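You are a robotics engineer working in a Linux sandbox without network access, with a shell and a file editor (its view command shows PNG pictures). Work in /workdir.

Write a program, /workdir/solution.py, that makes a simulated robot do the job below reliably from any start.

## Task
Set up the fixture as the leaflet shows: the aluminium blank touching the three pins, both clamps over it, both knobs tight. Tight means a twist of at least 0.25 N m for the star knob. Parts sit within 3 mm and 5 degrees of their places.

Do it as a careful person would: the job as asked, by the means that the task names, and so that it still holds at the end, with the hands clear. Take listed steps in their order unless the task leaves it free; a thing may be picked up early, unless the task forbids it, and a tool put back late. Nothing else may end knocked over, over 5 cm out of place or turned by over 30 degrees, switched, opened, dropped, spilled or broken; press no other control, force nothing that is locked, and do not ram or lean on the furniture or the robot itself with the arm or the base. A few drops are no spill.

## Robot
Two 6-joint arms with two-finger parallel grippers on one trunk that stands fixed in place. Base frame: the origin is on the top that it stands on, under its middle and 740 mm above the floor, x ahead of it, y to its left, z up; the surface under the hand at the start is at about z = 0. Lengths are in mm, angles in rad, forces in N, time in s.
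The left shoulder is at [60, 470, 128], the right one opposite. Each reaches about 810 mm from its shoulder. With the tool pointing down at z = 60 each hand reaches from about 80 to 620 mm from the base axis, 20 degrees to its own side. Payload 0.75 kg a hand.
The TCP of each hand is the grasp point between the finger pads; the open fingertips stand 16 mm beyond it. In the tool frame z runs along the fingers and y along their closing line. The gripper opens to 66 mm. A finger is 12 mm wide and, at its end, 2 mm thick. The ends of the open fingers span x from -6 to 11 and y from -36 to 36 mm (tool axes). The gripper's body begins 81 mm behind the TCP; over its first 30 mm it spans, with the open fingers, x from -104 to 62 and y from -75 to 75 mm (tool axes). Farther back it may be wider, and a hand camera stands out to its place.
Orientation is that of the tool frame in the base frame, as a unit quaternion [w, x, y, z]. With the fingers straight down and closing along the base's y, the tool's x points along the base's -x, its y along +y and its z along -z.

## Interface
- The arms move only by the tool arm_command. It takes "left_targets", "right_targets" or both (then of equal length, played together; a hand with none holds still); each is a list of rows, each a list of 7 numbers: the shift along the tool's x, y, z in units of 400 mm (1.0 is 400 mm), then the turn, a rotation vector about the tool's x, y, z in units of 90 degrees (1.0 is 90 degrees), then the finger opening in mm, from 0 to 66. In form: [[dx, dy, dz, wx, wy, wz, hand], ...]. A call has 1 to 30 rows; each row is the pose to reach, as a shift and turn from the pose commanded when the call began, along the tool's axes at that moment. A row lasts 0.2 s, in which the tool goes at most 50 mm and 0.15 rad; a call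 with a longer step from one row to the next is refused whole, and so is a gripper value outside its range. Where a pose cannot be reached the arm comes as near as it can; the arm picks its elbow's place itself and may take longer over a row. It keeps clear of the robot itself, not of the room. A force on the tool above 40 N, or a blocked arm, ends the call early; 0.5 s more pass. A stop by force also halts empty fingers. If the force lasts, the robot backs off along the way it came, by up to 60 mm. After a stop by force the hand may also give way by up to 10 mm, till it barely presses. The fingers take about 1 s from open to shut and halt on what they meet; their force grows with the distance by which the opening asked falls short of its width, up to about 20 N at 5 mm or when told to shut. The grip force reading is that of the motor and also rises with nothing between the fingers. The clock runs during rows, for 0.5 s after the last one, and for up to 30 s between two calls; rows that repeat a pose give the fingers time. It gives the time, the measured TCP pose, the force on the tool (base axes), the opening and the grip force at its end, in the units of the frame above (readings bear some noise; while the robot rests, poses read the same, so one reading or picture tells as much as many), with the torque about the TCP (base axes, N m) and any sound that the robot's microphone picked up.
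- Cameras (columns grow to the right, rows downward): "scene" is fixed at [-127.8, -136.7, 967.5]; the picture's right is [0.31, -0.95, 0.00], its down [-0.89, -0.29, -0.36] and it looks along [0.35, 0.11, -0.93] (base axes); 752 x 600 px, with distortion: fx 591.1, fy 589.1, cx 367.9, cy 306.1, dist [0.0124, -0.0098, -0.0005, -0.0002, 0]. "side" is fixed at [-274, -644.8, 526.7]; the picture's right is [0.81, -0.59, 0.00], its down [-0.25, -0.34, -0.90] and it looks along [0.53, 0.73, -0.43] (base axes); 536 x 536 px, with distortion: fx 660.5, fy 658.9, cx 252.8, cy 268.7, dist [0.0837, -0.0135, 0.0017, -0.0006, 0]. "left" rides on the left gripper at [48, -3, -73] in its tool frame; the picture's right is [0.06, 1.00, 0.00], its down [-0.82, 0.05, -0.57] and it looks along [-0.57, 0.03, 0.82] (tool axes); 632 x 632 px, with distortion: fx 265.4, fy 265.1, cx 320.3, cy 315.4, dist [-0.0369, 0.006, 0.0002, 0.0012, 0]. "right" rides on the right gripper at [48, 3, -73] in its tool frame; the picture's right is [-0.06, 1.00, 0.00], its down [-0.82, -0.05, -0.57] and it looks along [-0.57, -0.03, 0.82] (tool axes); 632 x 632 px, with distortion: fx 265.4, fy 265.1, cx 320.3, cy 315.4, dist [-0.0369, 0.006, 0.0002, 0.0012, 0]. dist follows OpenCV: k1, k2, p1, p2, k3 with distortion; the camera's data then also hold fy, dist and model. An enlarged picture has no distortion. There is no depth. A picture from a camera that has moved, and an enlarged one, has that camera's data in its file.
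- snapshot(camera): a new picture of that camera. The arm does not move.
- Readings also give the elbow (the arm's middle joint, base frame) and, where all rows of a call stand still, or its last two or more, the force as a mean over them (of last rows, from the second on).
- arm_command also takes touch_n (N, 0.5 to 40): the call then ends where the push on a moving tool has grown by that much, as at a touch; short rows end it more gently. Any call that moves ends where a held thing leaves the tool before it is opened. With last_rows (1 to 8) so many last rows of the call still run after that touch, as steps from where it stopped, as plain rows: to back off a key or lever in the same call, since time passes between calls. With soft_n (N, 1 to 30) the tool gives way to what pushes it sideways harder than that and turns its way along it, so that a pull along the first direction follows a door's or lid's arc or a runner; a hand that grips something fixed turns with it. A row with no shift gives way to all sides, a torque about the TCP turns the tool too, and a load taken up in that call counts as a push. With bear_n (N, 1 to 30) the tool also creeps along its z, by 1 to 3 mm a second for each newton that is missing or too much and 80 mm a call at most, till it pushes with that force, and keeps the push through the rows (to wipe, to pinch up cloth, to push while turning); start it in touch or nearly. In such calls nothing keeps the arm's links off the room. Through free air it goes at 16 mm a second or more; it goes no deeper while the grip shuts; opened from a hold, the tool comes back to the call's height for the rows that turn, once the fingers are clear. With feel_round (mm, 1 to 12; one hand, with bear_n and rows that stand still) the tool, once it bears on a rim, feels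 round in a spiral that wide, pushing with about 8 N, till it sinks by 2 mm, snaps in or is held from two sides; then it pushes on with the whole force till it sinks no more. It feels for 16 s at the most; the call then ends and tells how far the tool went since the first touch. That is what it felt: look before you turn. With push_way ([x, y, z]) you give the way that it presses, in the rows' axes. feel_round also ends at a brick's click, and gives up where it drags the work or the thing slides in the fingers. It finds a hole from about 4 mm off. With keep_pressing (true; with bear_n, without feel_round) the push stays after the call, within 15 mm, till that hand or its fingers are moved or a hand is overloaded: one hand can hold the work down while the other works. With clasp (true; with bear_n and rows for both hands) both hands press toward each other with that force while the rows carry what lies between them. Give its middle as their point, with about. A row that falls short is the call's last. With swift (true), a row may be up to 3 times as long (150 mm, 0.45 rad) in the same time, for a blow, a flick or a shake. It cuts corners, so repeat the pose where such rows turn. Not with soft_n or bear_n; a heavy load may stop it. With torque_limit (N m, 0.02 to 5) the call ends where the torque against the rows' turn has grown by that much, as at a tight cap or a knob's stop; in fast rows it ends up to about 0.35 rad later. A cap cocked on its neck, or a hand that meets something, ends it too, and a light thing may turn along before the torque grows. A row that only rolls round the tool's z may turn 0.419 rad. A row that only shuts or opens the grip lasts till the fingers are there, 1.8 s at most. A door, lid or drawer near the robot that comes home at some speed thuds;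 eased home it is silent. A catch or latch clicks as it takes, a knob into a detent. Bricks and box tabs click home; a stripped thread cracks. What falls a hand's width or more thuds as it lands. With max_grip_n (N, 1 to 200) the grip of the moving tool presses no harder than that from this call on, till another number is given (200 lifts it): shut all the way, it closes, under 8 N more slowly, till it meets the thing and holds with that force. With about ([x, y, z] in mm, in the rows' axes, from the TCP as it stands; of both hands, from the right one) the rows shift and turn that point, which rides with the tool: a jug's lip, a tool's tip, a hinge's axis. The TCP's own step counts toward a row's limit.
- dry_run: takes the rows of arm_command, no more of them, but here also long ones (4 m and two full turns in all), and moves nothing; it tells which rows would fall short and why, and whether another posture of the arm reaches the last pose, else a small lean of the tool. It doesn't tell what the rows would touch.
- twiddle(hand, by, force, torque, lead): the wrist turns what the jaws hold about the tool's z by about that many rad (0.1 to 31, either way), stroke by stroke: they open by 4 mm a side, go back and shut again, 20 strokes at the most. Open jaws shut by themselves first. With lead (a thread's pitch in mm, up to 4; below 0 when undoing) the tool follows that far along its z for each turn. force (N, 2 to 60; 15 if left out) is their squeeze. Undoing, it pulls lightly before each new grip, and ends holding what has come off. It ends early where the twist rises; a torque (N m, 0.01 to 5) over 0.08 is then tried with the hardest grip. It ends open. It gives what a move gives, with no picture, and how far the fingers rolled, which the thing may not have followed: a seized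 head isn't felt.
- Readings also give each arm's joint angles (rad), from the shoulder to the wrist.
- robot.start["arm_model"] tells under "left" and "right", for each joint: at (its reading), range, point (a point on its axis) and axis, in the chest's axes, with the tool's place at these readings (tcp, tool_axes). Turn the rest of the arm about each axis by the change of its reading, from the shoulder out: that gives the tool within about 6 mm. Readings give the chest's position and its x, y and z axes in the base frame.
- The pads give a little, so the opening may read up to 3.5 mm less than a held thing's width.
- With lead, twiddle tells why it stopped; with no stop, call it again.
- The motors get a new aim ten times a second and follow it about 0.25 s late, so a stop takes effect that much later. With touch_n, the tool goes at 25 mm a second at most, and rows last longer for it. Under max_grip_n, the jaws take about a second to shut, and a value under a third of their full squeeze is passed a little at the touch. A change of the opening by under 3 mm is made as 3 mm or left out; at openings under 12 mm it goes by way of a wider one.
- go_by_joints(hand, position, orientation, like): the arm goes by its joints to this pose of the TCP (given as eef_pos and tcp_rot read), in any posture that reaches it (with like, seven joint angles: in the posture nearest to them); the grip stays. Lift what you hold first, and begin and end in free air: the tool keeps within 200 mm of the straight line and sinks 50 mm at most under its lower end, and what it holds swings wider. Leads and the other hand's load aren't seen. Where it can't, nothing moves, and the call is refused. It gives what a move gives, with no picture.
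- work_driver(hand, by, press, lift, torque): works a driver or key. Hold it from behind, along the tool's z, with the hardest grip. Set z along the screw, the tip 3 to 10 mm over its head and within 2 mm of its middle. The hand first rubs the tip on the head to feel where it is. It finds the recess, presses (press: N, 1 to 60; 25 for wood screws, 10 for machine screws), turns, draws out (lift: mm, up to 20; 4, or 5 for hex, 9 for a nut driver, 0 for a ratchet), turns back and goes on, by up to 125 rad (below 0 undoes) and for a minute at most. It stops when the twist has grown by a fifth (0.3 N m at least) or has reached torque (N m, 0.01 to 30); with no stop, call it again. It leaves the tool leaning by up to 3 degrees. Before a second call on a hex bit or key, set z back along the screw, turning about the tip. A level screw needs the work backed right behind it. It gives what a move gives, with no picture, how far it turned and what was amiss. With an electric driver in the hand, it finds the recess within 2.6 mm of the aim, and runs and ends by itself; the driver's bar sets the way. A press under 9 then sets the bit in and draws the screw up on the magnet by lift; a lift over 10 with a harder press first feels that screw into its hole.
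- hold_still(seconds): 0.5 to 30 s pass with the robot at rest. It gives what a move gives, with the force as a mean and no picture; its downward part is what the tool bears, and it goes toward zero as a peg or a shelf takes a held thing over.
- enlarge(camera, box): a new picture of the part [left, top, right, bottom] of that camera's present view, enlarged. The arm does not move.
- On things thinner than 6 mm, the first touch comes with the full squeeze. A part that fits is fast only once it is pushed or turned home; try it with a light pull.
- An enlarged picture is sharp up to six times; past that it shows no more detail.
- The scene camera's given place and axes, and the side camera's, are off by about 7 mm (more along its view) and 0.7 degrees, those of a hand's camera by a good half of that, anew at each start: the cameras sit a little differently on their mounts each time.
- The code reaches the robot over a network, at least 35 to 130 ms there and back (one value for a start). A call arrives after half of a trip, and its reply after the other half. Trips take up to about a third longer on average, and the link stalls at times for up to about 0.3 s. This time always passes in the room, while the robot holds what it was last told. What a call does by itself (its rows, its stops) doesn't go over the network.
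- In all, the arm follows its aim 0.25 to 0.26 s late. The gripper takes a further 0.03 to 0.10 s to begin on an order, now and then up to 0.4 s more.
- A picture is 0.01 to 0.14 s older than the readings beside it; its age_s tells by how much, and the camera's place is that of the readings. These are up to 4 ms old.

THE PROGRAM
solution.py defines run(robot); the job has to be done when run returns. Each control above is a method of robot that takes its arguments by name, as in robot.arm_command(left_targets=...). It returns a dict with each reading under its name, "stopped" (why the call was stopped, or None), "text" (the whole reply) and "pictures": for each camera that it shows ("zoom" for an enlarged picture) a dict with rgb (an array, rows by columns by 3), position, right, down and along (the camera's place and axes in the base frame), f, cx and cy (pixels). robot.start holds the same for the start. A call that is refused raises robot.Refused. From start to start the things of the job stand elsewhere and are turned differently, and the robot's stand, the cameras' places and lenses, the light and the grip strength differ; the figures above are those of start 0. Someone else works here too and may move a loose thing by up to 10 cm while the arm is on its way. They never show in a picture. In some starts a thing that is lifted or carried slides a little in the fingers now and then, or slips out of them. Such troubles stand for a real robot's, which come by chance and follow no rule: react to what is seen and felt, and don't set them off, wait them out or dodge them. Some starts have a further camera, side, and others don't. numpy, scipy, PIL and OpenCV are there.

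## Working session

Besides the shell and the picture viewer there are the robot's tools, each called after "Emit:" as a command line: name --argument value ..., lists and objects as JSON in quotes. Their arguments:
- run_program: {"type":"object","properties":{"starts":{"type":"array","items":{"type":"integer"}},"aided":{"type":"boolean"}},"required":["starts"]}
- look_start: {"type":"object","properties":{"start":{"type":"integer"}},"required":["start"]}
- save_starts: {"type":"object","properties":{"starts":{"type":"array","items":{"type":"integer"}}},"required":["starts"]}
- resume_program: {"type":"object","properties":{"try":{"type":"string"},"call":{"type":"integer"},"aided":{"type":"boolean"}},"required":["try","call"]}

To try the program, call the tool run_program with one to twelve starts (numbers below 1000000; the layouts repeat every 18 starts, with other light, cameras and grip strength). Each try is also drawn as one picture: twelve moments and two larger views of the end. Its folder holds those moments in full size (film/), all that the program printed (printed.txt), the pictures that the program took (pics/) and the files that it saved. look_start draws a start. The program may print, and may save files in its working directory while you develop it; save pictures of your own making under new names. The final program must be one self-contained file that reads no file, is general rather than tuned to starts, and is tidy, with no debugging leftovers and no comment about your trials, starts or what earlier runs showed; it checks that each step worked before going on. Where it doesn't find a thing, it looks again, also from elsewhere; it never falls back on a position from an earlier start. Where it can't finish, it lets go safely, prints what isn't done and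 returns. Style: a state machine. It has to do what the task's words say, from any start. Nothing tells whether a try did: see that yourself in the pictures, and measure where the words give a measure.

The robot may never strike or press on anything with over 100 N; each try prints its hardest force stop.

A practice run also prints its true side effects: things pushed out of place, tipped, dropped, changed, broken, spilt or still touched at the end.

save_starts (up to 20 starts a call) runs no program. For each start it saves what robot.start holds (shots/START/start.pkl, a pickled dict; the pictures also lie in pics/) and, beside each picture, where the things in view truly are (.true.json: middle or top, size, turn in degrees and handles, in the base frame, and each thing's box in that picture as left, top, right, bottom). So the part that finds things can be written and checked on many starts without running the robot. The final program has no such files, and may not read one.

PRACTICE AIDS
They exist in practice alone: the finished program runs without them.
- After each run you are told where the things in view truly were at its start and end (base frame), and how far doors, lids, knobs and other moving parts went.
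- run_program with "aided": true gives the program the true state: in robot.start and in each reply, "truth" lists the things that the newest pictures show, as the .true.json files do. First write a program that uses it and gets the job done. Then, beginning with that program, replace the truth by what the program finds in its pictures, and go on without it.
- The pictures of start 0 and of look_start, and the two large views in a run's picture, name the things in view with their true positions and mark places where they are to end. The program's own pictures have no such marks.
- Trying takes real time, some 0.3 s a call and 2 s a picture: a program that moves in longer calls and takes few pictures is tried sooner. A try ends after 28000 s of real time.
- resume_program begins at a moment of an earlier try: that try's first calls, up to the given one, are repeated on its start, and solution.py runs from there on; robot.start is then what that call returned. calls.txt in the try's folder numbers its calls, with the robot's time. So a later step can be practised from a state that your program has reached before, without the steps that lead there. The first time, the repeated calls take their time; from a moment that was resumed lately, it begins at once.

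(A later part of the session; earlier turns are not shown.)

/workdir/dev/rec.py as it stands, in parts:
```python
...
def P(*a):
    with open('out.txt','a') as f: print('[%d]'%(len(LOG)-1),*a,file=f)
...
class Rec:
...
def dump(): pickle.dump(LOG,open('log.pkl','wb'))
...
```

```bash
cd /workdir && cat src/30_view.py src/40_arm.py
```

```text
# ---------------------------------------------------------------- pictures

class View:
    """A picture and its camera. `hidden` marks the pixels that known things cover."""

    def __init__(self, picture, camera=None):
        self.picture, self.rgb = picture, np.asarray(picture["rgb"], np.float32)
        self.focal = np.array([picture["f"], picture.get("fy", picture["f"])])
        self.centre = np.array([picture["cx"], picture["cy"]])
        self.dist = np.array(picture.get("dist", np.zeros(5)), float)
        self.matrix = np.array([[self.focal[0], 0, self.centre[0]], [0, self.focal[1], self.centre[1]], [0, 0, 1]])
        self.camera = stated_camera(picture) if camera is None else camera
        self.hidden = np.zeros(self.rgb.shape[:2], np.uint8)

    def project(self, points):
        local = carry(inverse(self.camera), points)
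        x, y = np.moveaxis(local[..., :2] / np.maximum(local[..., 2:], 1), -1, 0)
        k1, k2, p1, p2, k3 = self.dist
        r = np.minimum(x * x + y * y, 3.0)
        gain = 1 + r * (k1 + r * (k2 + r * k3))
        bent = [x * gain + 2 * p1 * x * y + p2 * (r + 2 * x * x), y * gain + p1 * (r + 2 * y * y) + 2 * p2 * x * y]
        return np.stack(bent, -1) * self.focal + self.centre

    def eye(self, T):
        """The camera's place in the frame T."""
        return carry(inverse(T), self.camera[:3, 3])

    def scale(self, point):
        """Pixels to the mm at that point."""
        return self.focal[0] / max(carry(inverse(self.camera), point)[2], 20)

    def silhouette(self, solid, T):
        return solid.paint(np.zeros_like(self.hidden), self.project(carry(T, solid.corners)), self.eye(T))

    def hide(self, solid, T, margin=0.8):
        size = 2 * math.ceil(margin * self.scale(T[:3, 3])) + 1
        self.hidden |= cv2.dilate(self.silhouette(solid, T), np.ones((size, size), np.uint8))

    def colours(self, pixels):
        """The colours at an array of pixels of shape (rows, columns, 2); NaN where nothing is seen."""
        pixels = np.clip(pixels, -1e4, 1e4).astype(np.float32)
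        rgb = cv2.remap(self.rgb, pixels, None, cv2.INTER_LINEAR, borderMode=cv2.BORDER_REPLICATE)
        rgb[cv2.remap(self.hidden, pixels, None, cv2.INTER_NEAREST, borderValue=1) > 0] = np.nan
        return rgb

    def chart(self, centre, half, z):
        """The picture as seen from straight above on the plane at height z, a pixel to the mm."""
        x, y = np.meshgrid(centre[0] + np.arange(-half, half + 1.0), centre[1] + np.arange(-half, half + 1.0))
        return self.colours(self.project(np.stack([x, y, np.full_like(x, z)], -1)))


def stated_camera(picture):
    axes = np.array([picture["right"], picture["down"], picture["along"]]).T
    return pose(picture["position"], Rotation.from_matrix(axes).as_matrix())


class Sighting:
    """Where a thing was seen, the share of its edges that showed there, and the pose's weight matrix."""

    def __init__(self, T, score, weight, count):
        self.pose, self.score, self.weight, self.count = T, score, weight, count


def outline(view, kind, T):
    """The part's edges that the view should show: points, tangents and colour weights."""
    eye, spacing = view.eye(T), max(1.0, 3 / view.scale(T[:3, 3]))
    points, tangents = kind.shown.contour(eye, spacing)
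    pixels, normals = edge_pixels(view, T, points, tangents)
    beyond = (pixels + 2.5 * normals).astype(np.float32)[None]
    outer = cv2.remap(view.silhouette(kind.shown, T), beyond, None, cv2.INTER_NEAREST)[0] == 0
    pieces = [(points[outer], tangents[outer], kind.colour)]
    pieces += [(*along_loop(loop, spacing), LIGHT) for loop in kind.rims
               if unit(eye - loop.mean(0))[2] > 0.5]
    return [np.concatenate(column) for column in zip(*[(p, t, np.tile(c, (len(p), 1))) for p, t, c in pieces])]


def edge_pixels(view, T, points, tangents):
    """The pixels of edge points, and the edges' outward normals in the picture."""
    pixels = view.project(carry(T, points))
    along = unit(view.project(carry(T, points + 0.05 * tangents)) - pixels)
    return pixels, along[:, ::-1] * [-1, 1]


def seek_edges(view, pixels, normals, colours, reach):
    """How far along its normal each edge lies from where it was expected, and how strong it is."""
    step = max(0.5, reach / 8)
    count = math.ceil(reach / step) + 1
    offsets = np.arange(-count - 2, count + 3) * step
    lines = pixels[:, None] + normals[:, None] * offsets[:, None]
    aside = normals[:, None, ::-1] * [-1, 1]
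    profile = sum((view.colours(lines + k * aside) * colours[:, None]).sum(-1) for k in (-1, 0, 1)) / 3
    seen = np.isfinite(profile[:, count:count + 5]).all(1)
    drop = np.nan_to_num(profile[:, :-4] + profile[:, 1:-3] - profile[:, 3:-1] - profile[:, 4:]) / 2
    offsets = offsets[2:-2]
    inner = drop[:, 1:-1]
    peaks = inner * (inner >= drop[:, :-2]) * (inner >= drop[:, 2:])
    best = np.argmax(peaks * np.exp(-0.7 * (offsets[1:-1] / reach) ** 2), 1)
    rows = np.arange(len(best))
    before, peak, after = drop[rows, best], drop[rows, best + 1], drop[rows, best + 2]
    shift = 0.5 * (before - after) / np.minimum(before - 2 * peak + after, -1e-6)
    return offsets[best + 1] + step * np.clip(shift, -1, 1), peaks[rows, best] * seen, seen


def fit(view, kind, start, sigma, reaches=(3, 1.5, 0.8, 0.5), prior=None, edges=outline):
    """Moves the part's model onto its edges in the picture. Its pose is expected within sigma of prior."""
    prior = start if prior is None else prior
    T, score, stiffness, count = start, 0.0, np.zeros((6, 6)), 0
    pull = np.diag(1 / np.asarray(sigma) ** 2)
    for reach in reaches:
        points, tangents, colours = edges(view, kind, T)
        if len(points) < 12:
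            return Sighting(T, 0.0, stiffness, 0)
        scale = view.scale(T[:3, 3])
        reach = max(1.5, reach * scale)
        pixels, normals = edge_pixels(view, T, points, tangents)
        offsets, strengths, seen = seek_edges(view, pixels, normals, colours, reach)
        count = int(seen.sum())
        if count < 12:
            return Sighting(T, 0.0, stiffness, count)
        places = carry(T, points)
        slope = np.stack([((view.project(places + 0.01 * axis) - pixels) * normals).sum(1) / 0.01
                          for axis in (X, Y, Z)], 1)
        jacobian = np.c_[slope, np.cross(places - T[:3, 3], slope)]
        trust = np.clip((strengths - 2.5) / 8, 0, 1) / (0.6 + 0.2 * scale) ** 2
        home, step = step_between(T, prior), np.zeros(6)
        for width in (1.0, 0.7, 0.5, 0.35, 0.3):
            misses = offsets - jacobian @ step
            weights = trust / (1 + (misses / (width * reach)) ** 2) ** 2
            stiffness = jacobian.T @ (jacobian * weights[:, None])
            step = np.linalg.solve(stiffness + pull, jacobian.T @ (weights * offsets) + pull @ home)
        T = moved(T, step)
        near = np.abs(offsets - jacobian @ step) < max(0.8, 0.4 * scale)
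        score = float((near & (strengths > 4)).sum() / count)
    return Sighting(T, score, stiffness, count)
# ---------------------------------------------------------------- the arms

JOINTS = [0, 1, 3, 4, 5, 6]                         # the readings that belong to a real joint
PLAY = np.array([3.3, 2.8, 2.0, 1.5, 0.8, 3.0]) / 1000      # most of what friction keeps an unloaded joint back
STILL = np.array([0.7, 0.5, 0.7, 2.0, 1.0, 4.0]) / 1000     # smaller turns are left out
SAG = 3.8e-5                                        # how far a joint gives, for each mm of its lever to the wrist
OPEN = 66.0
FAST, CAREFUL, SLOW = 40.0, 12.0, 2.5               # paces, in mm a row


class Stopped(Exception):
    """A move was cut short."""


class Chain:
    """The kinematics of an arm. `offsets` are the calibrated errors of its joint readings."""

    def __init__(self, start, side):
        model = start["arm_model"][side]
        chest = pose(start["chest position"], np.array(start["chest axes"]).T)
        self.zero, self.limits = np.array(model["at"])[JOINTS], np.array(model["range"])[JOINTS]
        self.points = carry(chest, np.array(model["point"])[JOINTS])
        self.axes = unit(np.array(model["axis"])[JOINTS] @ chest[:3, :3].T)
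        self.home = chest @ pose(model["tcp"], Rotation.from_matrix(np.array(model["tool_axes"]).T).as_matrix())
        self.shoulder, elbow, self.wrist = self.points[[1, 2, 4]]
        self.upper, self.fore = elbow - self.shoulder, self.wrist - elbow
        self.offsets = np.zeros(6)

    def links(self, q):
        """How each link has moved from where the model has it."""
        frames = [np.eye(4)]
        for point, axis, angle in zip(self.points, self.axes, q + self.offsets - self.zero):
            rotation = turn(axis * angle)
            frames.append(frames[-1] @ pose(point - rotation @ point, rotation))
        return frames[1:]

    def forward(self, q):
        return self.links(q)[-1] @ self.home

    def twists(self, q, point):
        """The step that each joint's turn gives to a pose at that point, as columns."""
        links = self.links(q)
        axes = np.array([T[:3, :3] @ axis for T, axis in zip(links, self.axes)])
        points = np.array([carry(T, p) for T, p in zip(links, self.points)])
        return np.c_[np.cross(axes, point - points), axes].T

    def backward(self, T):
        """The joint angles for a tool pose, elbow up, and the mm of reach that are to spare."""
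        change = T @ inverse(self.home)
        out = carry(change, self.wrist) - self.shoulder
        upper, fore, axes = length(self.upper), length(self.fore), self.axes
        bend = math.acos(np.clip((out @ out - upper ** 2 - fore ** 2) / (2 * upper * fore), -1, 0.999))
        angles = np.zeros(6)
        angles[0] = angle_about(axes[0], self.upper + self.fore, out)
        angles[2] = bend - angle_about(axes[2], self.upper, self.fore)
        base, elbow = turn(axes[0] * angles[0]), turn(axes[2] * angles[2])
        angles[1] = angle_about(axes[1], self.upper + elbow @ self.fore, base.T @ out)
        rest = (base @ turn(axes[1] * angles[1]) @ elbow).T @ change[:3, :3]
        angles[4] = angle_between(axes[3], rest @ axes[5]) - angle_between(axes[3], axes[5])
        pitch = turn(axes[4] * angles[4])
        angles[3] = angle_about(axes[3], pitch @ axes[5], rest @ axes[5])
        angles[5] = angle_about(axes[5], axes[4], (turn(axes[3] * angles[3]) @ pitch).T @ rest @ axes[4])
        return wrap(angles + self.zero - self.offsets), upper + fore - length(out)

    def line(self, q, goal, pace):
        """Joint angles that take the TCP straight from where q has it to the goal."""
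        start, end = self.forward(q), self.backward(goal)[0]
        shift = goal[:3, 3] - start[:3, 3]
        count = math.ceil(max(length(shift) / pace, np.abs(end - q).max() / min(0.11, pace / 50), 1))
        path = []
        for share in np.arange(1, count + 1) / count:
            between = q + share * (end - q)
            step = self.backward(pose(start[:3, 3] + share * shift, self.forward(between)[:3, :3]))[0]
            path.append(between + wrap(step - between))
        return path


class Arm:
    """An arm with its gripper and camera. `slack` is the side of its play at which each joint stands."""

    def __init__(self, robot, side):
        self.robot, self.side, self.chain = robot, side, Chain(robot.start, side)
        self.slack, self.opening = np.zeros(6), OPEN
        self.read(robot.start)
        self.mount = inverse(self.tool) @ stated_camera(robot.start["pictures"][side])

    def read(self, reply):
        w, x, y, z = reply[self.side + "_tcp_rot"]
        read = pose(reply[self.side + "_eef_pos"], Rotation.from_quat([x, y, z, w]).as_matrix())
        self.q = self.chain.backward(read)[0] + self.chain.offsets
        self.width = reply[self.side + "_grip_width"]
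        return reply

    @property
    def tool(self):
        return self.chain.forward(self.q)

    def go(self, *goals, pace=FAST, **options):
        """Moves along straight lines through the goals."""
        path = [self.q]
        for goal in goals:
            path += self.chain.line(path[-1], goal, pace)
        return self.follow(path[1:], **options)

    def aim(self, goal, tip):
        """The goal for a tip that rides with the tool, with a turn too small to matter left out."""
        if length(step_between(self.tool, goal)[3:]) > 0.7 * DEG:
            return goal
        return shifted(self.tool, carry(goal, tip) - carry(self.tool, tip))

    def settle(self, goal, tip=np.zeros(3), within=0.5, tries=10):
        """Creeps up on the goal until the tip is there, to a finer measure sideways than in height."""
        for _ in range(tries):
            miss = step_between(self.tool, self.aim(goal, tip))
            if length(miss[:2]) < within and abs(miss[2]) < 2.5 * within and length(miss[3:]) < 2 * within * DEG:
                break
            self.go(self.aim(goal, tip), pace=CAREFUL)

    def press(self, goal, tip, lag=6.0):
        """Lowers the tip to the goal in short steps, till it is there or lags. Returns the height that is left."""
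        behind, wanted = 0.0, carry(goal, tip)
        while behind < lag and (left := (carry(self.tool, tip) - wanted)[2]) > 0.5:
            step = min(4.0, max(left, 1.5), lag + 1 - behind)
            self.go(self.aim(shifted(goal, Z * (left - step)), tip), pace=SLOW)
            behind = max(0.0, behind + step - 1.25 * (left - (carry(self.tool, tip) - wanted)[2]))
        return (carry(self.tool, tip) - wanted)[2]

    def follow(self, path, **options):
        """Runs through joint angles, with each command ahead of its joint by the sag and the play."""
        way = np.where(np.abs(np.array(path) - self.q).max(0) > STILL, self.slack, 0)
        reached, commands = self.q, [self.command(self.q, self.slack)]
        for q in path:
            moving = np.abs(q - reached) > STILL
            way, reached = np.where(moving, np.sign(q - reached), way), np.where(moving, q, reached)
            command = self.command(reached, way)
            step = step_between(self.chain.forward(commands[-1]), self.chain.forward(command))
            count = math.ceil(max(length(step[:3]) / 47, length(step[3:]) / 0.14, 1))
            commands += list(np.linspace(commands[-1], command, count + 1)[1:])
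        commands += [commands[-1]] * 2
        self.slack = way
        for first in range(0, len(commands) - 1, 30):
            reply = self.send(commands[first:first + 31], **options)
            if reply["stopped"]:
                raise Stopped(reply["stopped"])
        return reply

    def command(self, q, slack):
        sag = SAG * self.chain.twists(q, carry(self.chain.links(q)[3], self.chain.wrist))[2]
        return q + sag + slack * (PLAY + 0.28 * np.abs(sag))

    def send(self, commands, **options):
        poses = [self.chain.forward(q - self.chain.offsets) for q in commands]
        steps = [inverse(poses[0]) @ T for T in poses[1:]]
        rows = [np.r_[T[:3, 3] / 400, turn_vector(T[:3, :3]) / (90 * DEG), self.opening].tolist() for T in steps]
        return self.read(self.robot.arm_command(**{self.side + "_targets": rows}, **options))

    def grip(self, opening, **options):
        self.opening = float(opening)
        return self.send([self.q] * 4, **options)

    def look(self):
        view = View(self.robot.snapshot(camera=self.side)["pictures"][self.side], self.tool @ self.mount)
        view.hide(fingers(self.width), self.tool)
        return view
```

```bash
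cd /workdir && cat src/50_plate.py src/55_rig.py
```

```text
# ---------------------------------------------------------------- finding the plate

def hole_spots(view):
    """The places, at the plate's height, of dark round spots with an even rim."""
    centre, half = view.camera[:2, 3], 330
    chart = np.log(view.chart(centre, half, PLATE_HEIGHT).mean(2) + 6)
    seen = cv2.erode(np.isfinite(chart).astype(np.uint8), np.ones((17, 17))) > 0
    chart = np.nan_to_num(chart)
    y, x = np.mgrid[-10:11, -10:11]
    radius, bearing = np.hypot(x, y), np.arctan2(y, x)

    def mean_over(mask):
        return cv2.filter2D(chart, -1, mask / mask.sum())

    arcs = np.array([mean_over((abs(radius - 8.3) < 1.3) & (np.cos(bearing - k * math.pi / 4) > 0.9))
                     for k in range(8)])
    depth = (arcs.min(0) - mean_over(radius < 3.8) - 0.35 * np.ptp(arcs, axis=0)) * seen
    depth = cv2.GaussianBlur(depth, (0, 0), 1.5)
    rows, columns = np.nonzero((depth == cv2.dilate(depth, np.ones((15, 15)))) & (depth > 0.08))
    return np.c_[columns, rows] + centre - half


def grow_grid(spots, first, second):
    """The spots that lie on the square grid through two neighbours, and their cells."""
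    u = second - first
    grid = np.array([[u[0], -u[1], first[0]], [u[1], u[0], first[1]], [0, 0, 1]])
    for reach in (1, 1, 2, 2, 3, 5, 5):
        places = cv2.perspectiveTransform(spots[None], np.linalg.pinv(grid))[0]
        cells = np.round(places)
        on = (np.abs(places - cells).max(1) < (0.2 if reach < 3 else 0.1)) & (np.abs(cells).max(1) <= reach)
        if on.sum() >= 4 and np.linalg.matrix_rank(cells[on] - cells[on][0]) == 2:
            flat = np.linalg.lstsq(np.c_[cells[on], np.ones(on.sum())], spots[on], rcond=None)[0]
            slanted = cv2.findHomography(cells[on], spots[on])[0] if on.sum() >= 8 else None
            grid = np.r_[flat.T, [Z]] if slanted is None else slanted
    return spots[on], np.c_[30 * cells[on], np.zeros(on.sum())]


def label_match(view, T):
    """How many more of the white labels show than are missing, with the plate at T."""
    patch = np.array([[x, y, 0] for x in range(-3, 4) for y in range(-4, 5)])
    ground = view.colours(view.project(carry(T, HOLES + 15 * X))[None]).mean(-1)
    shades = view.colours(view.project(carry(T, LABELS[:, None] + patch))).mean(-1)
    shades, ground = shades[np.isfinite(shades).all(1)], ground[np.isfinite(ground)]
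    if not len(shades) or not len(ground):
        return 0.0
    dull, bright = np.percentile((shades + 6) / (np.median(ground) + 6), [15, 90], axis=1)
    return np.where((bright > 2.0) & (dull < 1.65), 1, -0.3).sum()


def find_plate(view):
    """The plate's pose, from its grid of holes and its labels; None if they are not plain."""
    spots = hole_spots(view)
    gaps = length(spots[:, None] - spots)
    grids = [grow_grid(spots, spots[i], spots[j]) for i in np.argsort(-(abs(gaps - 36) < 16).sum(1))[:8]
             for j in np.nonzero(abs(gaps[i] - 30) < 6)[0][:2]]
    spots, cells = max(grids, key=lambda grid: len(grid[0]), default=((), ()))
    if len(spots) < 7 or np.linalg.matrix_rank(cells - cells[0]) < 2:
        return None
    pixels = view.project(np.c_[spots, np.full(len(spots), PLATE_HEIGHT)])
    _, spin, place = cv2.solvePnP(cells, pixels, view.matrix, view.dist, flags=cv2.SOLVEPNP_SQPNP)
    grid = view.camera @ pose(place.ravel(), turn(spin))
    guesses = []
    for i, j, quarter in itertools.product(range(-5, 5), range(-5, 5), range(4)):
        shift = level(30 * i + 15, 30 * j + 15, 0, quarter * math.pi / 2)
        strays = (length(cells[:, None] - carry(shift, HOLES)).min(1) > 1).sum()
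        if strays < 2:
            guesses.append((label_match(view, grid @ shift) - 2 * strays, grid @ shift))
    guesses.sort(key=lambda guess: -guess[0])
    if not guesses or guesses[0][0] < 2 or any(guesses[0][0] - other[0] < 1 for other in guesses[1:]):
        return None
    return guesses[0][1] if guesses[0][1][2, 2] > 0.97 else None
# ---------------------------------------------------------------- calibration

def finger_edges(view, solid, T):
    points, tangents = solid.contour(view.eye(T), 1.0)
    tips = points[:, 2] > -20
    return points[tips], tangents[tips], np.tile(DARK, (tips.sum(), 1))


def lever(offset):
    """Takes a step of a pose to the step of another that is fixed to it at this offset."""
    result = np.eye(6)
    result[:3, 3:] = np.cross(np.eye(3), offset).T
    return result


class Rig:
    """A Kalman filter over the joint offsets and camera mounts of both arms and the plate's pose."""

    PLATE_UNKNOWN = spread(100, 0.1, 0.05, 100) ** 2

    def __init__(self, arms):
        self.arms, self.plate = arms, None
        arm_spread = np.r_[np.array([1.2, 1.2, 1.2, 3, 1.5, 1.5]) * DEG, spread(3.5, 3.5, 0.45, 0.45)]
        self.covariance = np.diag(np.r_[np.tile(arm_spread, 2) ** 2, self.PLATE_UNKNOWN])

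    def slope(self, arm, point):
        """How a pose that the arm's camera sees at the point changes with the filter's state."""
        first, tool = 12 * self.arms.index(arm), arm.tool
        slope = np.zeros((6, 30))
        slope[:, first:first + 6] = arm.chain.twists(arm.q, point)
        slope[:, first + 6:first + 12] = lever(point - carry(tool, arm.mount[:3, 3])) @ np.kron(np.eye(2), tool[:3, :3])
        return slope

    def update(self, slope, miss, weight, noise):
        weight = np.linalg.solve(np.eye(6) + weight @ noise, weight)
        self.covariance = np.linalg.inv(np.linalg.inv(self.covariance) + slope.T @ weight @ slope)
        change = -self.covariance @ slope.T @ weight @ miss
        for arm, (offsets, step) in zip(self.arms, change[:24].reshape(2, 2, 6)):
            arm.chain.offsets += offsets
            arm.mount = moved(arm.mount, step)
        if self.plate is not None:
            self.plate = moved(self.plate, change[24:])

    def see_fingers(self, arm, view):
        """Learns the camera's place on the gripper from the open fingertips, if they show well."""
        bare = View(view.picture, arm.tool @ arm.mount)
        seen = fit(bare, fingers(arm.width), arm.tool, spread(4, 4, 0.5, 0.5), (8, 5, 3, 1.5, 0.8, 0.5),
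                   edges=finger_edges)
        if seen.score < 0.85:
            return False
        slope = self.slope(arm, arm.tool[:3, 3])
        slope[:, :6] = slope[:, 12:18] = 0
        self.update(slope, step_between(arm.tool, seen.pose), seen.weight, np.diag(spread(0.3, 0.5, 1, 1) ** 2))
        return True

    def forget_plate(self, T):
        self.plate = level(*T[:2, 3], PLATE_HEIGHT, yaw_of(T))
        self.covariance[24:], self.covariance[:, 24:] = 0, 0
        self.covariance[24:, 24:] = np.diag(self.PLATE_UNKNOWN)

    def see_plate(self, arm, seen):
        """Takes in a sighting of the plate. One that lies far off means that the plate has been moved."""
        place = seen.pose[:3, 3]
        slope = self.slope(arm, place)
        slope[:, 24:] = -np.eye(6)
        arm_noise = lever(place - arm.tool[:3, 3]) * spread(0.5, 0.5, 0.2, 0.1)
        noise = arm_noise @ arm_noise.T
        expected = slope @ self.covariance @ slope.T + noise + np.linalg.inv(seen.weight + np.eye(6) / 1e4)
        miss = None if self.plate is None else step_between(self.plate, seen.pose)
        if miss is None or miss @ np.linalg.solve(expected, miss) > 50:
            self.forget_plate(seen.pose)
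        self.update(slope, step_between(self.plate, seen.pose), seen.weight, noise)
```

```bash
cd /workdir && cat dev/build.sh dev/rec.py dev/exp_base.py dev/e1.py dev/dbg.py tmp/grid.py
```

```text
#!/bin/bash
cd /workdir; (for f in src/*.py "$@"; do cat $f; echo; echo; done) > solution.py
# ---- development recorder
import pickle, time as _time
np.set_printoptions(precision=1,suppress=True,linewidth=170)
LOG=[]
def P(*a):
    with open('out.txt','a') as f: print('[%d]'%(len(LOG)-1),*a,file=f)
def deg(s): s=np.array(s,float); s[3:]/=DEG; return s
class Rec:
    def __init__(s,r): s._r=r; s.start=r.start; s.Refused=r.Refused; LOG.append(('start',{},r.start))
    def __getattr__(s,n):
        f=getattr(s._r,n)
        def g(**kw):
            r=f(**kw); LOG.append((n,kw,r))
            if r.get('stopped'): P('STOPPED',r['stopped'])
            return r
        return g
def dump(): pickle.dump(LOG,open('log.pkl','wb'))
def note(view,items,name,zoom=1.5):
    im=(255*(view.rgb[:,:,::-1]/255)**0.7).astype(np.uint8)
    im=cv2.resize(im,None,fx=zoom,fy=zoom,interpolation=cv2.INTER_CUBIC)
    for k,T in items:
        for p in (view.project(carry(T,outline(view,k,T)[0]))+0.5)*zoom-0.5:
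            if np.abs(p).max()<5000: cv2.circle(im,tuple(np.int32(p*16)),11,(0,255,0),-1,cv2.LINE_AA,4)
    cv2.imwrite('n%03d_%s.jpg'%(len(LOG)-1,name),im[:int(im.shape[0]*0.7),int(im.shape[1]*0.1):int(im.shape[1]*0.9)])
PINCH=np.array([4.0,0,10])
def down(yaw,lean=0.0): return turn(Z*yaw)@np.diag([-1.,1,-1])@turn(Y*lean)
def at(point,R): return pose(point-R@PINCH,R)
def up(T,dz): return shifted(T,Z*dz)
def high(T,z=110): return pose([*T[:2,3],max(z,T[2,3])],T[:3,:3])
class Ex:
    def __init__(s,robot):
        s.r=Rec(robot); s.L,s.R=s.arms=[Arm(s.r,h) for h in ('left','right')]; s.rig=Rig(s.arms); s.set=[]
    def ok(s,a,T):
        q,spare=a.chain.backward(T); return spare>3 and abs(q[5])<2.7
    def choose(s,a,Ts): return [T for T in Ts if s.ok(a,T)][0]
    def park(s,a): 
        sg=1 if a is s.L else -1
        a.go(high(a.tool,150),pose([280,470*sg,280],down(0)))
    def plate(s,a,v,name=None):
        T=s.rig.plate
        for attempt in range(2):
            if T is not None:
                w=View(v.picture,v.camera); w.hidden=v.hidden.copy(); w.hide(STUD_RODS,T)
                for k,S in s.set: w.hide(k.body,T@S)
                seen=fit(w,PLATE,T,spread(5,5,2,2),(5,3,1.5,0.8,0.5))
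                if seen.score>0.6:
                    miss=deg(step_between(s.rig.plate,seen.pose)) if s.rig.plate is not None else 0
                    s.rig.see_plate(a,seen); P('plate %.2f'%seen.score,seen.count,miss); return seen
            T=find_plate(v)
        P('no plate')
    def calibrate(s,a,c):
        P('fingers',s.rig.see_fingers(a,a.look()))
        d=unit(np.r_[c[:2]-a.chain.shoulder[:2],0]); az=math.atan2(d[1],d[0])
        for yaw,z,back in ((0,150,20),(80,110,70),(-80,110,70)):
            R=down(az+yaw*DEG); R=turn(np.cross(-Z,d)*0.2)@R
            a.go(pose(np.r_[c[:2],z]-d*back-R[:,0]*35,R)); s.plate(a,a.look())
    def pick(s,a,kind,T,grasp,opening,sig,tag):
        a.grip(opening)
        G=grasp(T); a.go(high(a.tool),high(G),up(G,55)); v=a.look(); r=fit(v,kind,T,sig,(20,14,10,6,3,1.5,0.8,0.5)); note(v,[(kind,r.pose)],tag+'_see')
        P(tag,'seen %.2f'%r.score,deg(step_between(T,r.pose))); T=r.pose; G=grasp(T)
        a.go(up(G,22),pace=CAREFUL); a.settle(up(G,22),within=1.0); v=a.look(); r=fit(v,kind,T,sig); P(tag,'seen %.2f'%r.score,deg(step_between(T,r.pose)),'arm',deg(step_between(up(G,22),a.tool)));T=r.pose; G=grasp(T)
        a.go(G,pace=6); a.settle(G,within=0.8,tries=3); P('arm',deg(step_between(G,a.tool)))
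        v=a.look(); note(v,[(kind,T)],tag+'_around')
        rep=a.grip(0); P('width',a.width,rep[a.side+'_grasp_force'],'arm',deg(step_between(G,a.tool)))
        H=inverse(a.tool)@T
        a.go(up(a.tool,70),pace=CAREFUL)
        return s.held(a,kind,H,a.look(),tag+'_held')
    def held(s,a,kind,H,v,tag):
        w=View(v.picture,a.mount); w.hidden=v.hidden
        r=fit(w,kind,H,np.array([3,1,2,1.5*DEG,6*DEG,1.5*DEG])); note(w,[(kind,r.pose)],tag)
        P(tag,'%.2f'%r.score,r.count,deg(step_between(H,r.pose)),r.pose[:3,3],'w',a.width); return r.pose
    def align(s,a,kind,H,seat,gap,tag,tip):
        a.go(high(a.tool),high(s.rig.plate@seat@inverse(H)),pace=25); a.go(up(s.rig.plate@seat@inverse(H),gap+12),pace=CAREFUL)
        for k in range(2):
            goal,H=s.sight(a,kind,H,seat,tag); n=len(LOG)
            g=up(goal,gap+4*(1-k)); a.settle(g,carry(H,tip),1.0 if k==0 else 0.45); P('settled',len(LOG)-n,carry(a.tool@H,tip)-carry(g@H,tip))
        return goal,H
    def sight(s,a,kind,H,seat,tag):
        v=a.look(); H=s.held(a,kind,H,v,tag+'_al'); v.hide(kind.body,a.tool@H); tool=a.tool; seen=s.plate(a,v)
        rel=inverse(tool)@seen.pose if seen else inverse(a.tool)@s.rig.plate
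        P('to go',deg(step_between(a.tool@H,a.tool@rel@seat))); return a.tool@rel@seat@inverse(H),H
    def insert(s,a,kind,H,seat,entry,tag,tip,end=-2):
        goal,H=s.align(a,kind,H,seat,entry+3,tag,tip); t=carry(H,tip)
        for k in range(4):
            n=len(LOG); left=a.press(up(goal,entry-4),t); P('press left %.1f'%left,len(LOG)-n,carry(a.tool,t)-carry(up(goal,entry),t),np.array(LOG[-1][2][a.side+'_force']))
            if left<1.5: break
            a.go(up(a.tool,10),pace=5); goal,H=s.sight(a,kind,H,seat,tag); t=carry(H,tip); a.settle(up(goal,entry+3),t,0.45)
        n=len(LOG); left=a.press(up(goal,end),t); P('home left %.1f'%left,len(LOG)-n,carry(a.tool,t)-carry(goal,t),np.array(LOG[-1][2][a.side+'_force']))
        return goal,H
def truth(robot,name): return [t for t in robot.start['truth'] if t['name']==name]
def run(robot):
    e=Ex(robot)
    try: main(e,robot)
    except Exception:
        import traceback; P(traceback.format_exc())
    dump()
def upright_seat(e,a,H,place,yaws):
    for y in yaws:
        Rp=down(y)@H[:3,:3]; seat=pose(place,e.rig.plate[:3,:3].T@swing(Rp[:,2],Z)@Rp)
        if e.ok(a,e.rig.plate@seat@inverse(H)): return seat
def facing(e,place):
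    d=e.rig.plate[:3,3]-carry(e.rig.plate,place); y=math.atan2(-d[1],-d[0]); return [y+k*DEG for k in (0,20,-20,40,-40)]
def done(e,a,kind,seat,name,sig):
    v=a.look(); e.set.append((kind,seat)); seen=e.plate(a,v); r=fit(v,kind,seen.pose@seat,sig); P('final',name,'%.2f'%r.score,deg(step_between(seat,inverse(seen.pose)@r.pose))); note(v,[(kind,r.pose),(PLATE,seen.pose)],name+'_done')
def main(e,robot):
    c=np.array(truth(robot,'fixture plate')[0]['centre'],float); L,R=e.L,e.R
    e.park(R); e.calibrate(L,c)
    for name,t,dx in zip(PIN_HOLES,truth(robot,'locating pin'),(0,-1,1)):
        T=pose([*t['centre'][:2],0])
        H=e.pick(L,PIN,T,lambda T:at(T[:3,3]+Z*27+X*-dx,down(0)),40,spread(15,0.5,0.3,0.1),name)
        seat=upright_seat(e,L,H,hole(name)-Z*SHANK,facing(e,hole(name)))
        goal,H=e.insert(L,PIN,H,seat,SHANK,name,np.zeros(3))
        v=L.look(); e.held(L,PIN,H,v,name+'_in')
        L.grip(26); L.go(up(L.tool,45),pace=CAREFUL); done(e,L,PIN,seat,name,spread(2,3,3,0.1))
    t=truth(robot,'aluminium blank')[0]; T=level(*t['centre'][:2],10,t['yaw']*DEG)
    H=e.pick(L,BLANK,T,lambda T:e.choose(L,[at(T[:3,3]+Z*5,down(wrap(yaw_of(T),math.pi)))]),66,spread(15,0.5,0.3,5),'blank')
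    seats=[shifted(BLANK_SEAT,[3,-3,0])@level(0,0,0,k*math.pi) for k in (0,1)]
    seat=min(seats,key=lambda S:abs(L.chain.backward(e.rig.plate@S@inverse(H))[0][5]))
    goal,H=e.insert(L,BLANK,H,seat,24,'blank',np.zeros(3),end=1.5)
    e.held(L,BLANK,H,L.look(),'blank_down')
    Rp=e.rig.plate[:3,:3]
    for s in ([0,3,1],[-3,4,1],[-5,5,1],[-5,5,1],[-5,5,0.5],[-4,4,-1.5]):
        r=L.go(shifted(goal,Rp@s),pace=SLOW); P('push',s,Rp.T@(L.tool[:3,3]-goal[:3,3]),Rp.T@r['left_force'])
    L.grip(60); L.go(up(L.tool,70),pace=CAREFUL); done(e,L,BLANK,shifted(seat,[-3,3,0]),'blank',spread(3,0.3,0.3,3))
    e.park(L); e.calibrate(R,c)
    for name,t in zip(STUDS,truth(robot,'strap clamp')):
        T=CLAMP.lying('upright',*t['centre'][:2],(t['yaw']+90)*DEG)
        grasp=lambda T:e.choose(R,[T@at(np.array([8,0,28]),down(y)) for y in ((0,math.pi) if name=='B6' else (math.pi,0))])
        H=e.pick(R,CLAMP,T,grasp,44,spread(15,1,2,8),'clamp'+name)
        seat=pose(hole(name),turn(Z*STUDS[name])); P('roll',R.chain.backward(e.rig.plate@seat@inverse(H)))
        goal,H=e.insert(R,CLAMP,H,seat,STUD_HEIGHT-20,'clamp'+name,Z*20)
        R.grip(40); R.go(up(R.tool,70),pace=CAREFUL); done(e,R,CLAMP,seat,'clamp'+name,spread(2,1,2,5))
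    for name,t in zip(STUDS,truth(robot,'star knob')):
        T=level(*t['centre'][:2],0,t['yaw']*DEG)
        grasp=lambda T:at(T[:3,3]+Z*17,down(wrap(yaw_of(T),math.pi/3)))@pose([3,0,0])
        H=e.pick(R,KNOB,T,grasp,54,spread(15,0.5,0.5,8),'knob'+name)
        seat=upright_seat(e,R,H,hole(name)+Z*STUD_HEIGHT,facing(e,hole(name)))
        goal,H=e.insert(R,KNOB,H,seat,0,'knob'+name,np.zeros(3),end=-18)
        e.held(R,KNOB,H,R.look(),'knob_on')
        break
import glob, json, pickle, os, sys
_src=''.join(open(f).read()+'\n\n' for f in sorted(glob.glob('/workdir/src/*.py')))
open('/workdir/tmp/lib.py','w').write(_src)
exec(compile(_src,'/workdir/tmp/lib.py','exec'))
sys.path.insert(0,'/workdir/tmp'); from grid import grid
np.set_printoptions(precision=2,suppress=True,linewidth=170)
def load_pic(f):
    f=f.replace('.png',''); p=json.load(open(f+'.json')); p['rgb']=cv2.imread(f+'.png')[:,:,::-1].copy(); return p
def draw(view,items,zoom=1,box=None,gamma=0.75,size=None,edges=outline):
    """items: (kind, T)"""
    if box is None and size:
        px=np.concatenate([view.project(carry(T,k.body.corners)) for k,T in items]); c=(px.min(0)+px.max(0))/2; h=(px.max(0)-px.min(0)).max()*0.62
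        box=[c[0]-h,c[1]-h,c[0]+h,c[1]+h]; zoom=size/(2*h)
    if box is None: box=[0,0,view.rgb.shape[1],view.rgb.shape[0]]
    o=np.array(box[:2],float); M=np.array([[zoom,0,-o[0]*zoom],[0,zoom,-o[1]*zoom]])
    im=(255*(view.rgb[:,:,::-1]/255)**gamma).astype(np.uint8)
    im[(view.hidden>0)&(cv2.erode(view.hidden,np.ones((3,3)))==0)]=(255,0,255)
    im=cv2.warpAffine(im,M,(round((box[2]-box[0])*zoom),round((box[3]-box[1])*zoom)),flags=cv2.INTER_CUBIC)
    for k,T in items:
        for p in (view.project(carry(T,edges(view,k,T)[0]))-o)*zoom:
            if np.abs(p).max()<5000: cv2.circle(im,tuple(np.int32(p*16)),14,(0,255,0),-1,cv2.LINE_AA,4)
    return im
def deg(s): s=np.array(s,float); s[3:]/=DEG; return s
import sys, cv2, numpy as np
def grid(files,out,cols=2,size=None):
    ims=[cv2.imread(f) if isinstance(f,str) else f for f in files]
    if size: ims=[cv2.resize(i,None,fx=size/max(i.shape[:2]),fy=size/max(i.shape[:2]),interpolation=cv2.INTER_AREA) for i in ims]
    h=max(i.shape[0] for i in ims);w=max(i.shape[1] for i in ims)
    rows=(len(ims)+cols-1)//cols
    o=np.zeros((rows*h,cols*w,3),np.uint8)
    for k,i in enumerate(ims):
        i=i.copy()
        if isinstance(files[k],str): cv2.putText(i,files[k].split('/')[-1][:-4],(5,18),0,0.55,(0,255,255),2)
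        o[k//cols*h:k//cols*h+i.shape[0],k%cols*w:k%cols*w+i.shape[1]]=i
    cv2.imwrite(out,o)
if __name__=='__main__':
    grid(sys.argv[4:],sys.argv[1],int(sys.argv[2]),int(sys.argv[3]) or None)
```

```bash
cd /workdir && cat dev/e2.py; ls runs/011_start22 | head -80; tail -15 runs/011_start22/out.txt; tail -8 runs/011_start22/calls.txt | cut -c1-250; cat shots/4/pics/*scene.true.json | head -c 3000
```

```text
def main(e,robot):
    a=e.L; T=pose([60,0,190],down(0)); T=pose([60+340,470-340,150],down(-45*DEG)); a.go(up(T,20),T)
    def series(tag,axis,step,rows,n):
        out=[]
        for k in range(n):
            before=a.last
            r=e.r.arm_command(left_targets=[list(np.eye(6)[axis]*step*(j+1)/rows/400)+[66] for j in range(rows)]); a.last=np.array(r['left_eef_pos'])
            out.append(T[:3,:3].T@(a.last-before))
        out=np.array(out); P(tag,axis,step,rows,out[:,axis].round(1).tolist(),'sd',out[n//3:].std(0).round(2).tolist())
    a.last=np.array(LOG[-1][2]['left_eef_pos'])
    series('',1,0.5,1,30); series('',1,-0.5,5,30); series('',1,2,20,12); series('',1,-0.2,1,45); series('',1,2,1,15)
    series('',0,0.5,1,24); series('',0,-0.5,5,24)
calls.txt
film
film.png
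log.pkl
n011_A2_see.jpg
n017_A2_around.jpg
n020_A2_held.jpg
n024_A2_al.jpg
n026_A2_al.jpg
n037_A2_in.jpg
n040_A2_done.jpg
n044_A4_see.jpg
n050_A4_around.jpg
n053_A4_held.jpg
n056_A4_al.jpg
n058_A4_al.jpg
n067_A4_in.jpg
n070_A4_done.jpg
n073_B1_see.jpg
n082_B1_around.jpg
n085_B1_held.jpg
n089_B1_al.jpg
n091_B1_al.jpg
n113_B1_in.jpg
n116_B1_done.jpg
n120_blank_see.jpg
n131_blank_around.jpg
n134_blank_held.jpg
n137_blank_al.jpg
n139_blank_al.jpg
n152_blank_al.jpg
n171_blank_down.jpg
n180_blank_done.jpg
n191_clampD3_see.jpg
n198_clampD3_around.jpg
n201_clampD3_held.jpg
n205_clampD3_al.jpg
n208_clampD3_al.jpg
n228_clampD3_done.jpg
n231_clampB6_see.jpg
n248_clampB6_around.jpg
n251_clampB6_held.jpg
n255_clampB6_al.jpg
n259_clampB6_al.jpg
n281_clampB6_done.jpg
n285_knobD3_see.jpg
n293_knobD3_around.jpg
n296_knobD3_held.jpg
n300_knobD3_al.jpg
n304_knobD3_al.jpg
n321_knob_on.jpg
out.txt
pics
printed.txt
solution.py
[290] knobD3 seen 0.84 [-0.1 -0.  -0.4 -0.  -0.   0.1] arm [-0.7  0.5 -0.4 -0.1  0.4 -0. ]
[292] arm [ 0.3  0.4 -0.2  0.   0.   0. ]
[294] width 32.5 20.5 arm [ 0.4 -0.1 -0.2 -0.  -0.1 -0.1]
[296] knobD3_held 0.89 87 [-0.8  0.3  0.2 -0.2 -1.7  0.9] [ 0.6  0.2 27.1] w 32.5
[300] knobD3_al 0.85 86 [-0.6 -0.1  0.3 -0.3  1.3  1.1] [ 0.   0.1 27.3] w 32.2
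[300] plate 0.84 316 [0.2 0.1 0.4 0.  0.1 0.1]
[300] to go [  1.1  -1.1 -15.5  -0.8   1.4   1.3]
[303] settled 3 [ 0.5 -0.9  0.4]
[304] knobD3_al 0.83 86 [ 0.  -0.  -0.   0.1  0.1  0.2] [ 0.   0.1 27.3] w 32.2
[304] plate 0.85 302 [-0.1 -0.3  0.1 -0.   0.1  0. ]
[304] to go [-0.8  0.6 -7.6  0.4  0.1 -0. ]
[314] settled 10 [-0.1  0.9 -0.1]
[316] press left -0.1 2 [-0.3 -0.2 -4.1] [0.7 0.7 2.1]
[320] home left 8.9 4 [-0.2  0.2 -9.1] [-0.1 -1.8 15.1]
[321] knob_on 0.60 86 [-0.6 -0.1 -0.3  0.1 -2.3  0.1] [-0.5  0.1 27.1] w 32.2
314 430.8 s arm_command
315 432.2 s arm_command
316 433.6 s arm_command
317 435.0 s arm_command
318 436.4 s arm_command
319 437.8 s arm_command
320 438.9 s arm_command
321 439.0 s snapshot
{"time_s": 0.0, "things": [{"name": "fixture plate", "centre": [317.0, -2.0, 32.0], "size": [204.0, 146.0, 64.0], "yaw": -19.0, "tilt": 0, "foot_top_z": [0.0, 64.0], "box": [239, 239, 351, 373]}, {"name": "locating pin", "centre": [148.0, 183.0, 19.0], "size": [16.0, 16.0, 37.0], "yaw": 11.0, "tilt": 0, "foot_top_z": [0.0, 37.0], "box": [250, 444, 262, 455]}, {"name": "locating pin", "centre": [150.0, -9.0, 19.0], "size": [16.0, 16.0, 37.0], "yaw": -97.0, "tilt": 0, "foot_top_z": [0.0, 37.0], "box": [349, 373, 359, 386]}, {"name": "locating pin", "centre": [134.0, 108.0, 19.0], "size": [16.0, 16.0, 37.0], "yaw": -15.0, "tilt": 0, "foot_top_z": [0.0, 37.0], "box": [295, 423, 305, 435]}, {"name": "aluminium blank", "centre": [368.0, 261.0, 10.0], "size": [108.0, 52.0, 20.0], "yaw": -130.0, "tilt": 0, "foot_top_z": [0.0, 20.0], "box": [108, 350, 180, 387]}, {"name": "strap clamp", "centre": [123.0, -86.0, 7.0], "size": [24.0, 70.0, 32.0], "yaw": -162.0, "tilt": 18, "foot_top_z": [-19.0, 34.0], "box": [383, 348, 419, 391]}, {"name": "strap clamp", "centre": [185.0, -353.0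, 7.0], "size": [24.0, 70.0, 32.0], "yaw": 164.0, "tilt": 18, "foot_top_z": [-19.0, 34.0], "box": [482, 241, 527, 266]}, {"name": "star knob", "centre": [302.0, -292.0, 11.0], "size": [38.0, 34.0, 22.0], "yaw": 158.0, "tilt": 0, "foot_top_z": [0.0, 22.0], "box": [426, 208, 448, 229]}, {"name": "star knob", "centre": [394.0, -162.0, 11.0], "size": [38.0, 34.0, 22.0], "yaw": -80.0, "tilt": 0, "foot_top_z": [0.0, 22.0], "box": [335, 208, 356, 230]}, {"name": "clamp rest", "centre": [275.0, -195.0, 14.0], "size": [104.0, 88.0, 28.0], "yaw": -90.0, "tilt": 0, "foot_top_z": [0.0, 28.0], "box": [361, 227, 440, 300]}, {"name": "fixture leaflet", "centre": [571.0, -7.0, 133.0], "size": [420.0, 193.0, 265.0], "yaw": -87.0, "tilt": 0, "foot_top_z": [0.0, 265.0], "box": [42, 17, 341, 303]}, {"name": "pin rack", "centre": [248.0, 210.0, 9.0], "size": [136.0, 40.0, 18.0], "yaw": -90.0, "tilt": 0, "foot_top_z": [0.0, 18.0], "box": [167, 376, 251, 444]}, {"name": "brass thumb nut", "centre": [328.0, 430.0, 8.0], "size": [24.0, 24.0, 15.0], "yaw": -90.0, "tilt": 0, "foot_top_z": [0.0, 15.0], "box": [58, 441, 75, 456]}]}
```

View /workdir/start0/pics/000_scene.png

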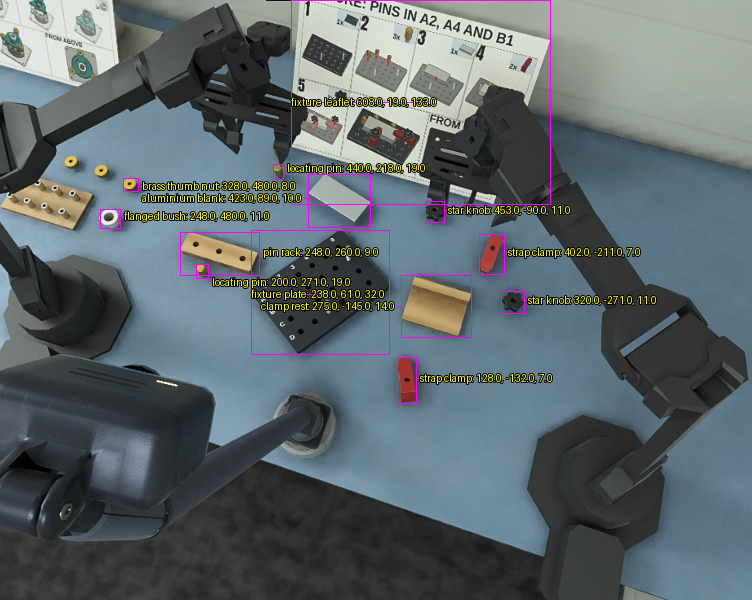

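```bash
cd /workdir && cat > dev/e3.py <<'EOF'
def run(robot):
    r=Rec(robot)
    def show(tag,rep):
        P(tag,'t %.1f'%rep['time_s'],np.array(rep['right_eef_pos']),np.array(rep['right_joint angles']).round(2).tolist()[-1],'F',np.array(rep['right_force']),'M',rep['right_moment'],'w',rep['right_grip_width'],rep['text'][:400].split('time_s')[0], [k for k in rep if not k.startswith(('left','right'))])
    show('hold',r.hold_still(seconds=0.5))
    for k in range(3):
        rep=r.twiddle(hand='right',by=16,force=15,torque=0.4,lead=1.25); show('tw',rep); P(rep['text'])
        cv2.imwrite('tw%d.jpg'%k,r.snapshot(camera='right')['pictures']['right']['rgb'][:,:,::-1])
    dump()
EOF
dev/build.sh dev/rec.py dev/e3.py
```

```text
(no output)
```

Emit:
resume_program --try "011_start22" --call 321

```text
start 22: the program ran to its end; ended at 636 s after 7 calls; force stops 0; side effects: fx knob0 is still touched; picture: runs/012_start22/film.png
truly, at the start (base frame, mm): fixture plate middle [317.0, -2.0, 32.0], turned -19.0 degrees; locating pin middle [148.0, 183.0, 19.0], turned 11.0 degrees; locating pin middle [150.0, -9.0, 19.0], turned -97.0 degrees; locating pin middle [134.0, 108.0, 19.0], turned -15.0 degrees; aluminium blank middle [368.0, 261.0, 10.0], turned -130.0 degrees; strap clamp middle [123.0, -87.0, 7.0], turned -162.0 degrees; strap clamp middle [185.0, -353.0, 7.0], turned 164.0 degrees; star knob middle [302.0, -292.0, 11.0], turned 158.0 degrees; star knob middle [394.0, -162.0, 11.0], turned -80.0 degrees; clamp rest middle [275.0, -195.0, 14.0], turned -90.0 degrees; pin rack middle [248.0, 210.0, 9.0], turned -90.0 degrees; fixture leaflet middle [571.0, -7.0, 133.0], turned -87.0 degrees; brass thumb nut middle [328.0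, 430.0, 8.0], turned -90.0 degrees; flanged bush middle [248.0, 430.0, 11.0], turned -90.0 degrees; brass thumb nut middle [338.0, 495.0, 8.0], turned -90.0 degrees
truly, at the end (base frame, mm): fixture plate middle [317.0, -2.0, 32.0], turned -19.0 degrees; locating pin middle [289.0, 55.0, 22.0], turned 168.0 degrees; locating pin middle [346.0, 36.0, 22.0], turned -52.0 degrees; locating pin middle [251.0, 36.0, 22.0], turned 134.0 degrees; aluminium blank middle [308.0, 13.0, 26.0], turned 161.0 degrees; strap clamp middle [290.0, -29.0, 32.0], turned -13.0 degrees; strap clamp middle [185.0, -353.0, 7.0], turned 164.0 degrees; star knob middle [288.0, -40.0, 64.0], turned 80.0 degrees; star knob middle [394.0, -162.0, 11.0], turned -80.0 degrees; clamp rest middle [275.0, -195.0, 14.0], turned -90.0 degrees; pin rack middle [248.0, 210.0, 9.0], turned -90.0 degrees; steel roller middle [268.0, 511.0, 20.0], turned -90.0 degrees; steel roller middle [228.0, 511.0, 20.0], turned -90.0 degrees; steel roller middle [268.0, 547.0, 20.0], turned -90.0 degrees; flanged bush middle [248.0, 430.0, 11.0], turned -90.0 degrees; steel roller middle [228.0, 547.0, 20.0], turned -90.0 degrees
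```

```bash
cd /workdir && cat runs/012_start22/out.txt | cut -c1-900; python3 tmp/grid.py tmp/g.jpg 3 500 runs/012_start22/tw*.jpg
```

```text
[1] hold t 440.1 [292.3 -44.   82.3] -2.69 F [-1.  -2.1 15.3] M [-0.16, 0.04, 0.02] w 32.2  ['stopped', 'text', 'time_s', 'chest position', 'chest axes', 'pictures']
[2] tw t 544.2 [296.3 -45.6  81.3] 3.06 F [-1.2 -2.   1.7] M [0.04, -0.07, 0.06] w 65.8  ['stopped', 'text', 'time_s', 'chest position', 'chest axes', 'fingers rolled', 'strokes', 'pictures']
[2] time_s: 544.2
left_eef_pos: [271.8, 479.5, 282.3]
left_tcp_rot: [-0.01, -0.04, 0.999, 0.02]
left_force: [-0.3, -0.5, -0.2]
left_mean force: [0.05, -0.04, -0.09]
left_moment: [0.02, 0.0, -0.02]
left_grip_width: 59.6
left_grasp_force: 0.1
left_joint angles: [-0.007, -0.454, 0.0, 1.829, -0.042, 1.789, 0.065]
left_elbow: [-18.0, 470.0, 424.0]
right_eef_pos: [296.3, -45.6, 81.3]
right_tcp_rot: [0.017, 0.836, 0.548, -0.012]
right_force: [-1.2, -2.0, 1.7]
right_mean force: [-1.08, -1.06, 1.33]
right_moment: [0.04, -0.07, 0.06]
right_grip_width: 65.8
right_grasp_force: 0.2
right_joint angles: [1.07, 0.529, 0.0, 1.299, -0.019, 1.349, 3.056]
right_elbow: [156.9, -292.0, 357.0]
chest position: [0.0, -0.0, 128.0]
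chest axes: [[1.0, 0.0, 0.0], [0.0, 1.0, 0.0], [0.0, 0.0, 1.0]]
fingers rolled: 8.796
strokes: 8
[4] tw t 606.9 [294.6 -46.8  67.5] 3.06 F [0.9 2.7 1.3] M [-0.03, 0.02, 0.08] w 65.5  ['stopped', 'text', 'time_s', 'chest position', 'chest axes', 'fingers rolled', 'strokes', 'pictures']
[4] time_s: 606.9
left_eef_pos: [271.8, 479.5, 282.3]
left_tcp_rot: [-0.01, -0.04, 0.999, 0.02]
left_force: [1.1, 0.4, 0.5]
left_mean force: [-0.23, 0.31, 0.1]
left_moment: [-0.02, 0.0, 0.02]
left_grip_width: 59.6
left_grasp_force: 0.2
left_joint angles: [-0.007, -0.454, 0.0, 1.829, -0.042, 1.789, 0.065]
left_elbow: [-18.0, 470.0, 424.0]
right_eef_pos: [294.6, -46.8, 67.5]
right_tcp_rot: [0.014, 0.839, 0.543, -0.023]
right_force: [0.9, 2.7, 1.3]
right_mean force: [0.72, 2.54, 1.67]
right_moment: [-0.03, 0.02, 0.08]
right_grip_width: 65.5
right_grasp_force: 0.2
right_joint angles: [1.066, 0.548, 0.0, 1.312, -0.003, 1.333, 3.06]
right_elbow: [160.0, -288.9, 353.0]
chest position: [0.0, -0.0, 128.0]
chest axes: [[1.0, 0.0, 0.0], [0.0, 1.0, 0.0], [0.0, 0.0, 1.0]]
fingers rolled: 2.251
strokes: 3
[6] STOPPED the arm has no room for the strokes
[6] tw t 635.5 [291.2 -48.   62.1] 2.72 F [4.2 6.8 1.9] M [-0.09, 0.04, 0.13] w 30.0  ['stopped', 'text', 'time_s', 'chest position', 'chest axes', 'fingers rolled', 'strokes', 'pictures']
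[6] time_s: 635.5
left_eef_pos: [271.8, 479.5, 282.3]
left_tcp_rot: [-0.01, -0.04, 0.999, 0.02]
left_force: [-0.2, 0.6, 0.2]
left_moment: [0.0, -0.02, 0.0]
left_grip_width: 59.6
left_grasp_force: 0.0
left_joint angles: [-0.007, -0.454, 0.0, 1.829, -0.042, 1.789, 0.065]
left_elbow: [-18.0, 470.0, 424.0]
right_eef_pos: [291.2, -48.0, 62.1]
right_tcp_rot: [0.004, 0.737, 0.675, -0.032]
right_force: [4.2, 6.8, 1.9]
right_moment: [-0.09, 0.04, 0.13]
right_grip_width: 30.0
right_grasp_force: 11.3
right_joint angles: [1.063, 0.552, 0.0, 1.328, 0.014, 1.326, 2.719]
right_elbow: [160.8, -288.0, 352.0]
chest position: [0.0, -0.0, 128.0]
chest axes: [[1.0, 0.0, 0.0], [0.0, 1.0, 0.0], [0.0, 0.0, 1.0]]
fingers rolled: 0.175
strokes: 3
stopped: the arm has no room for the strokes
```

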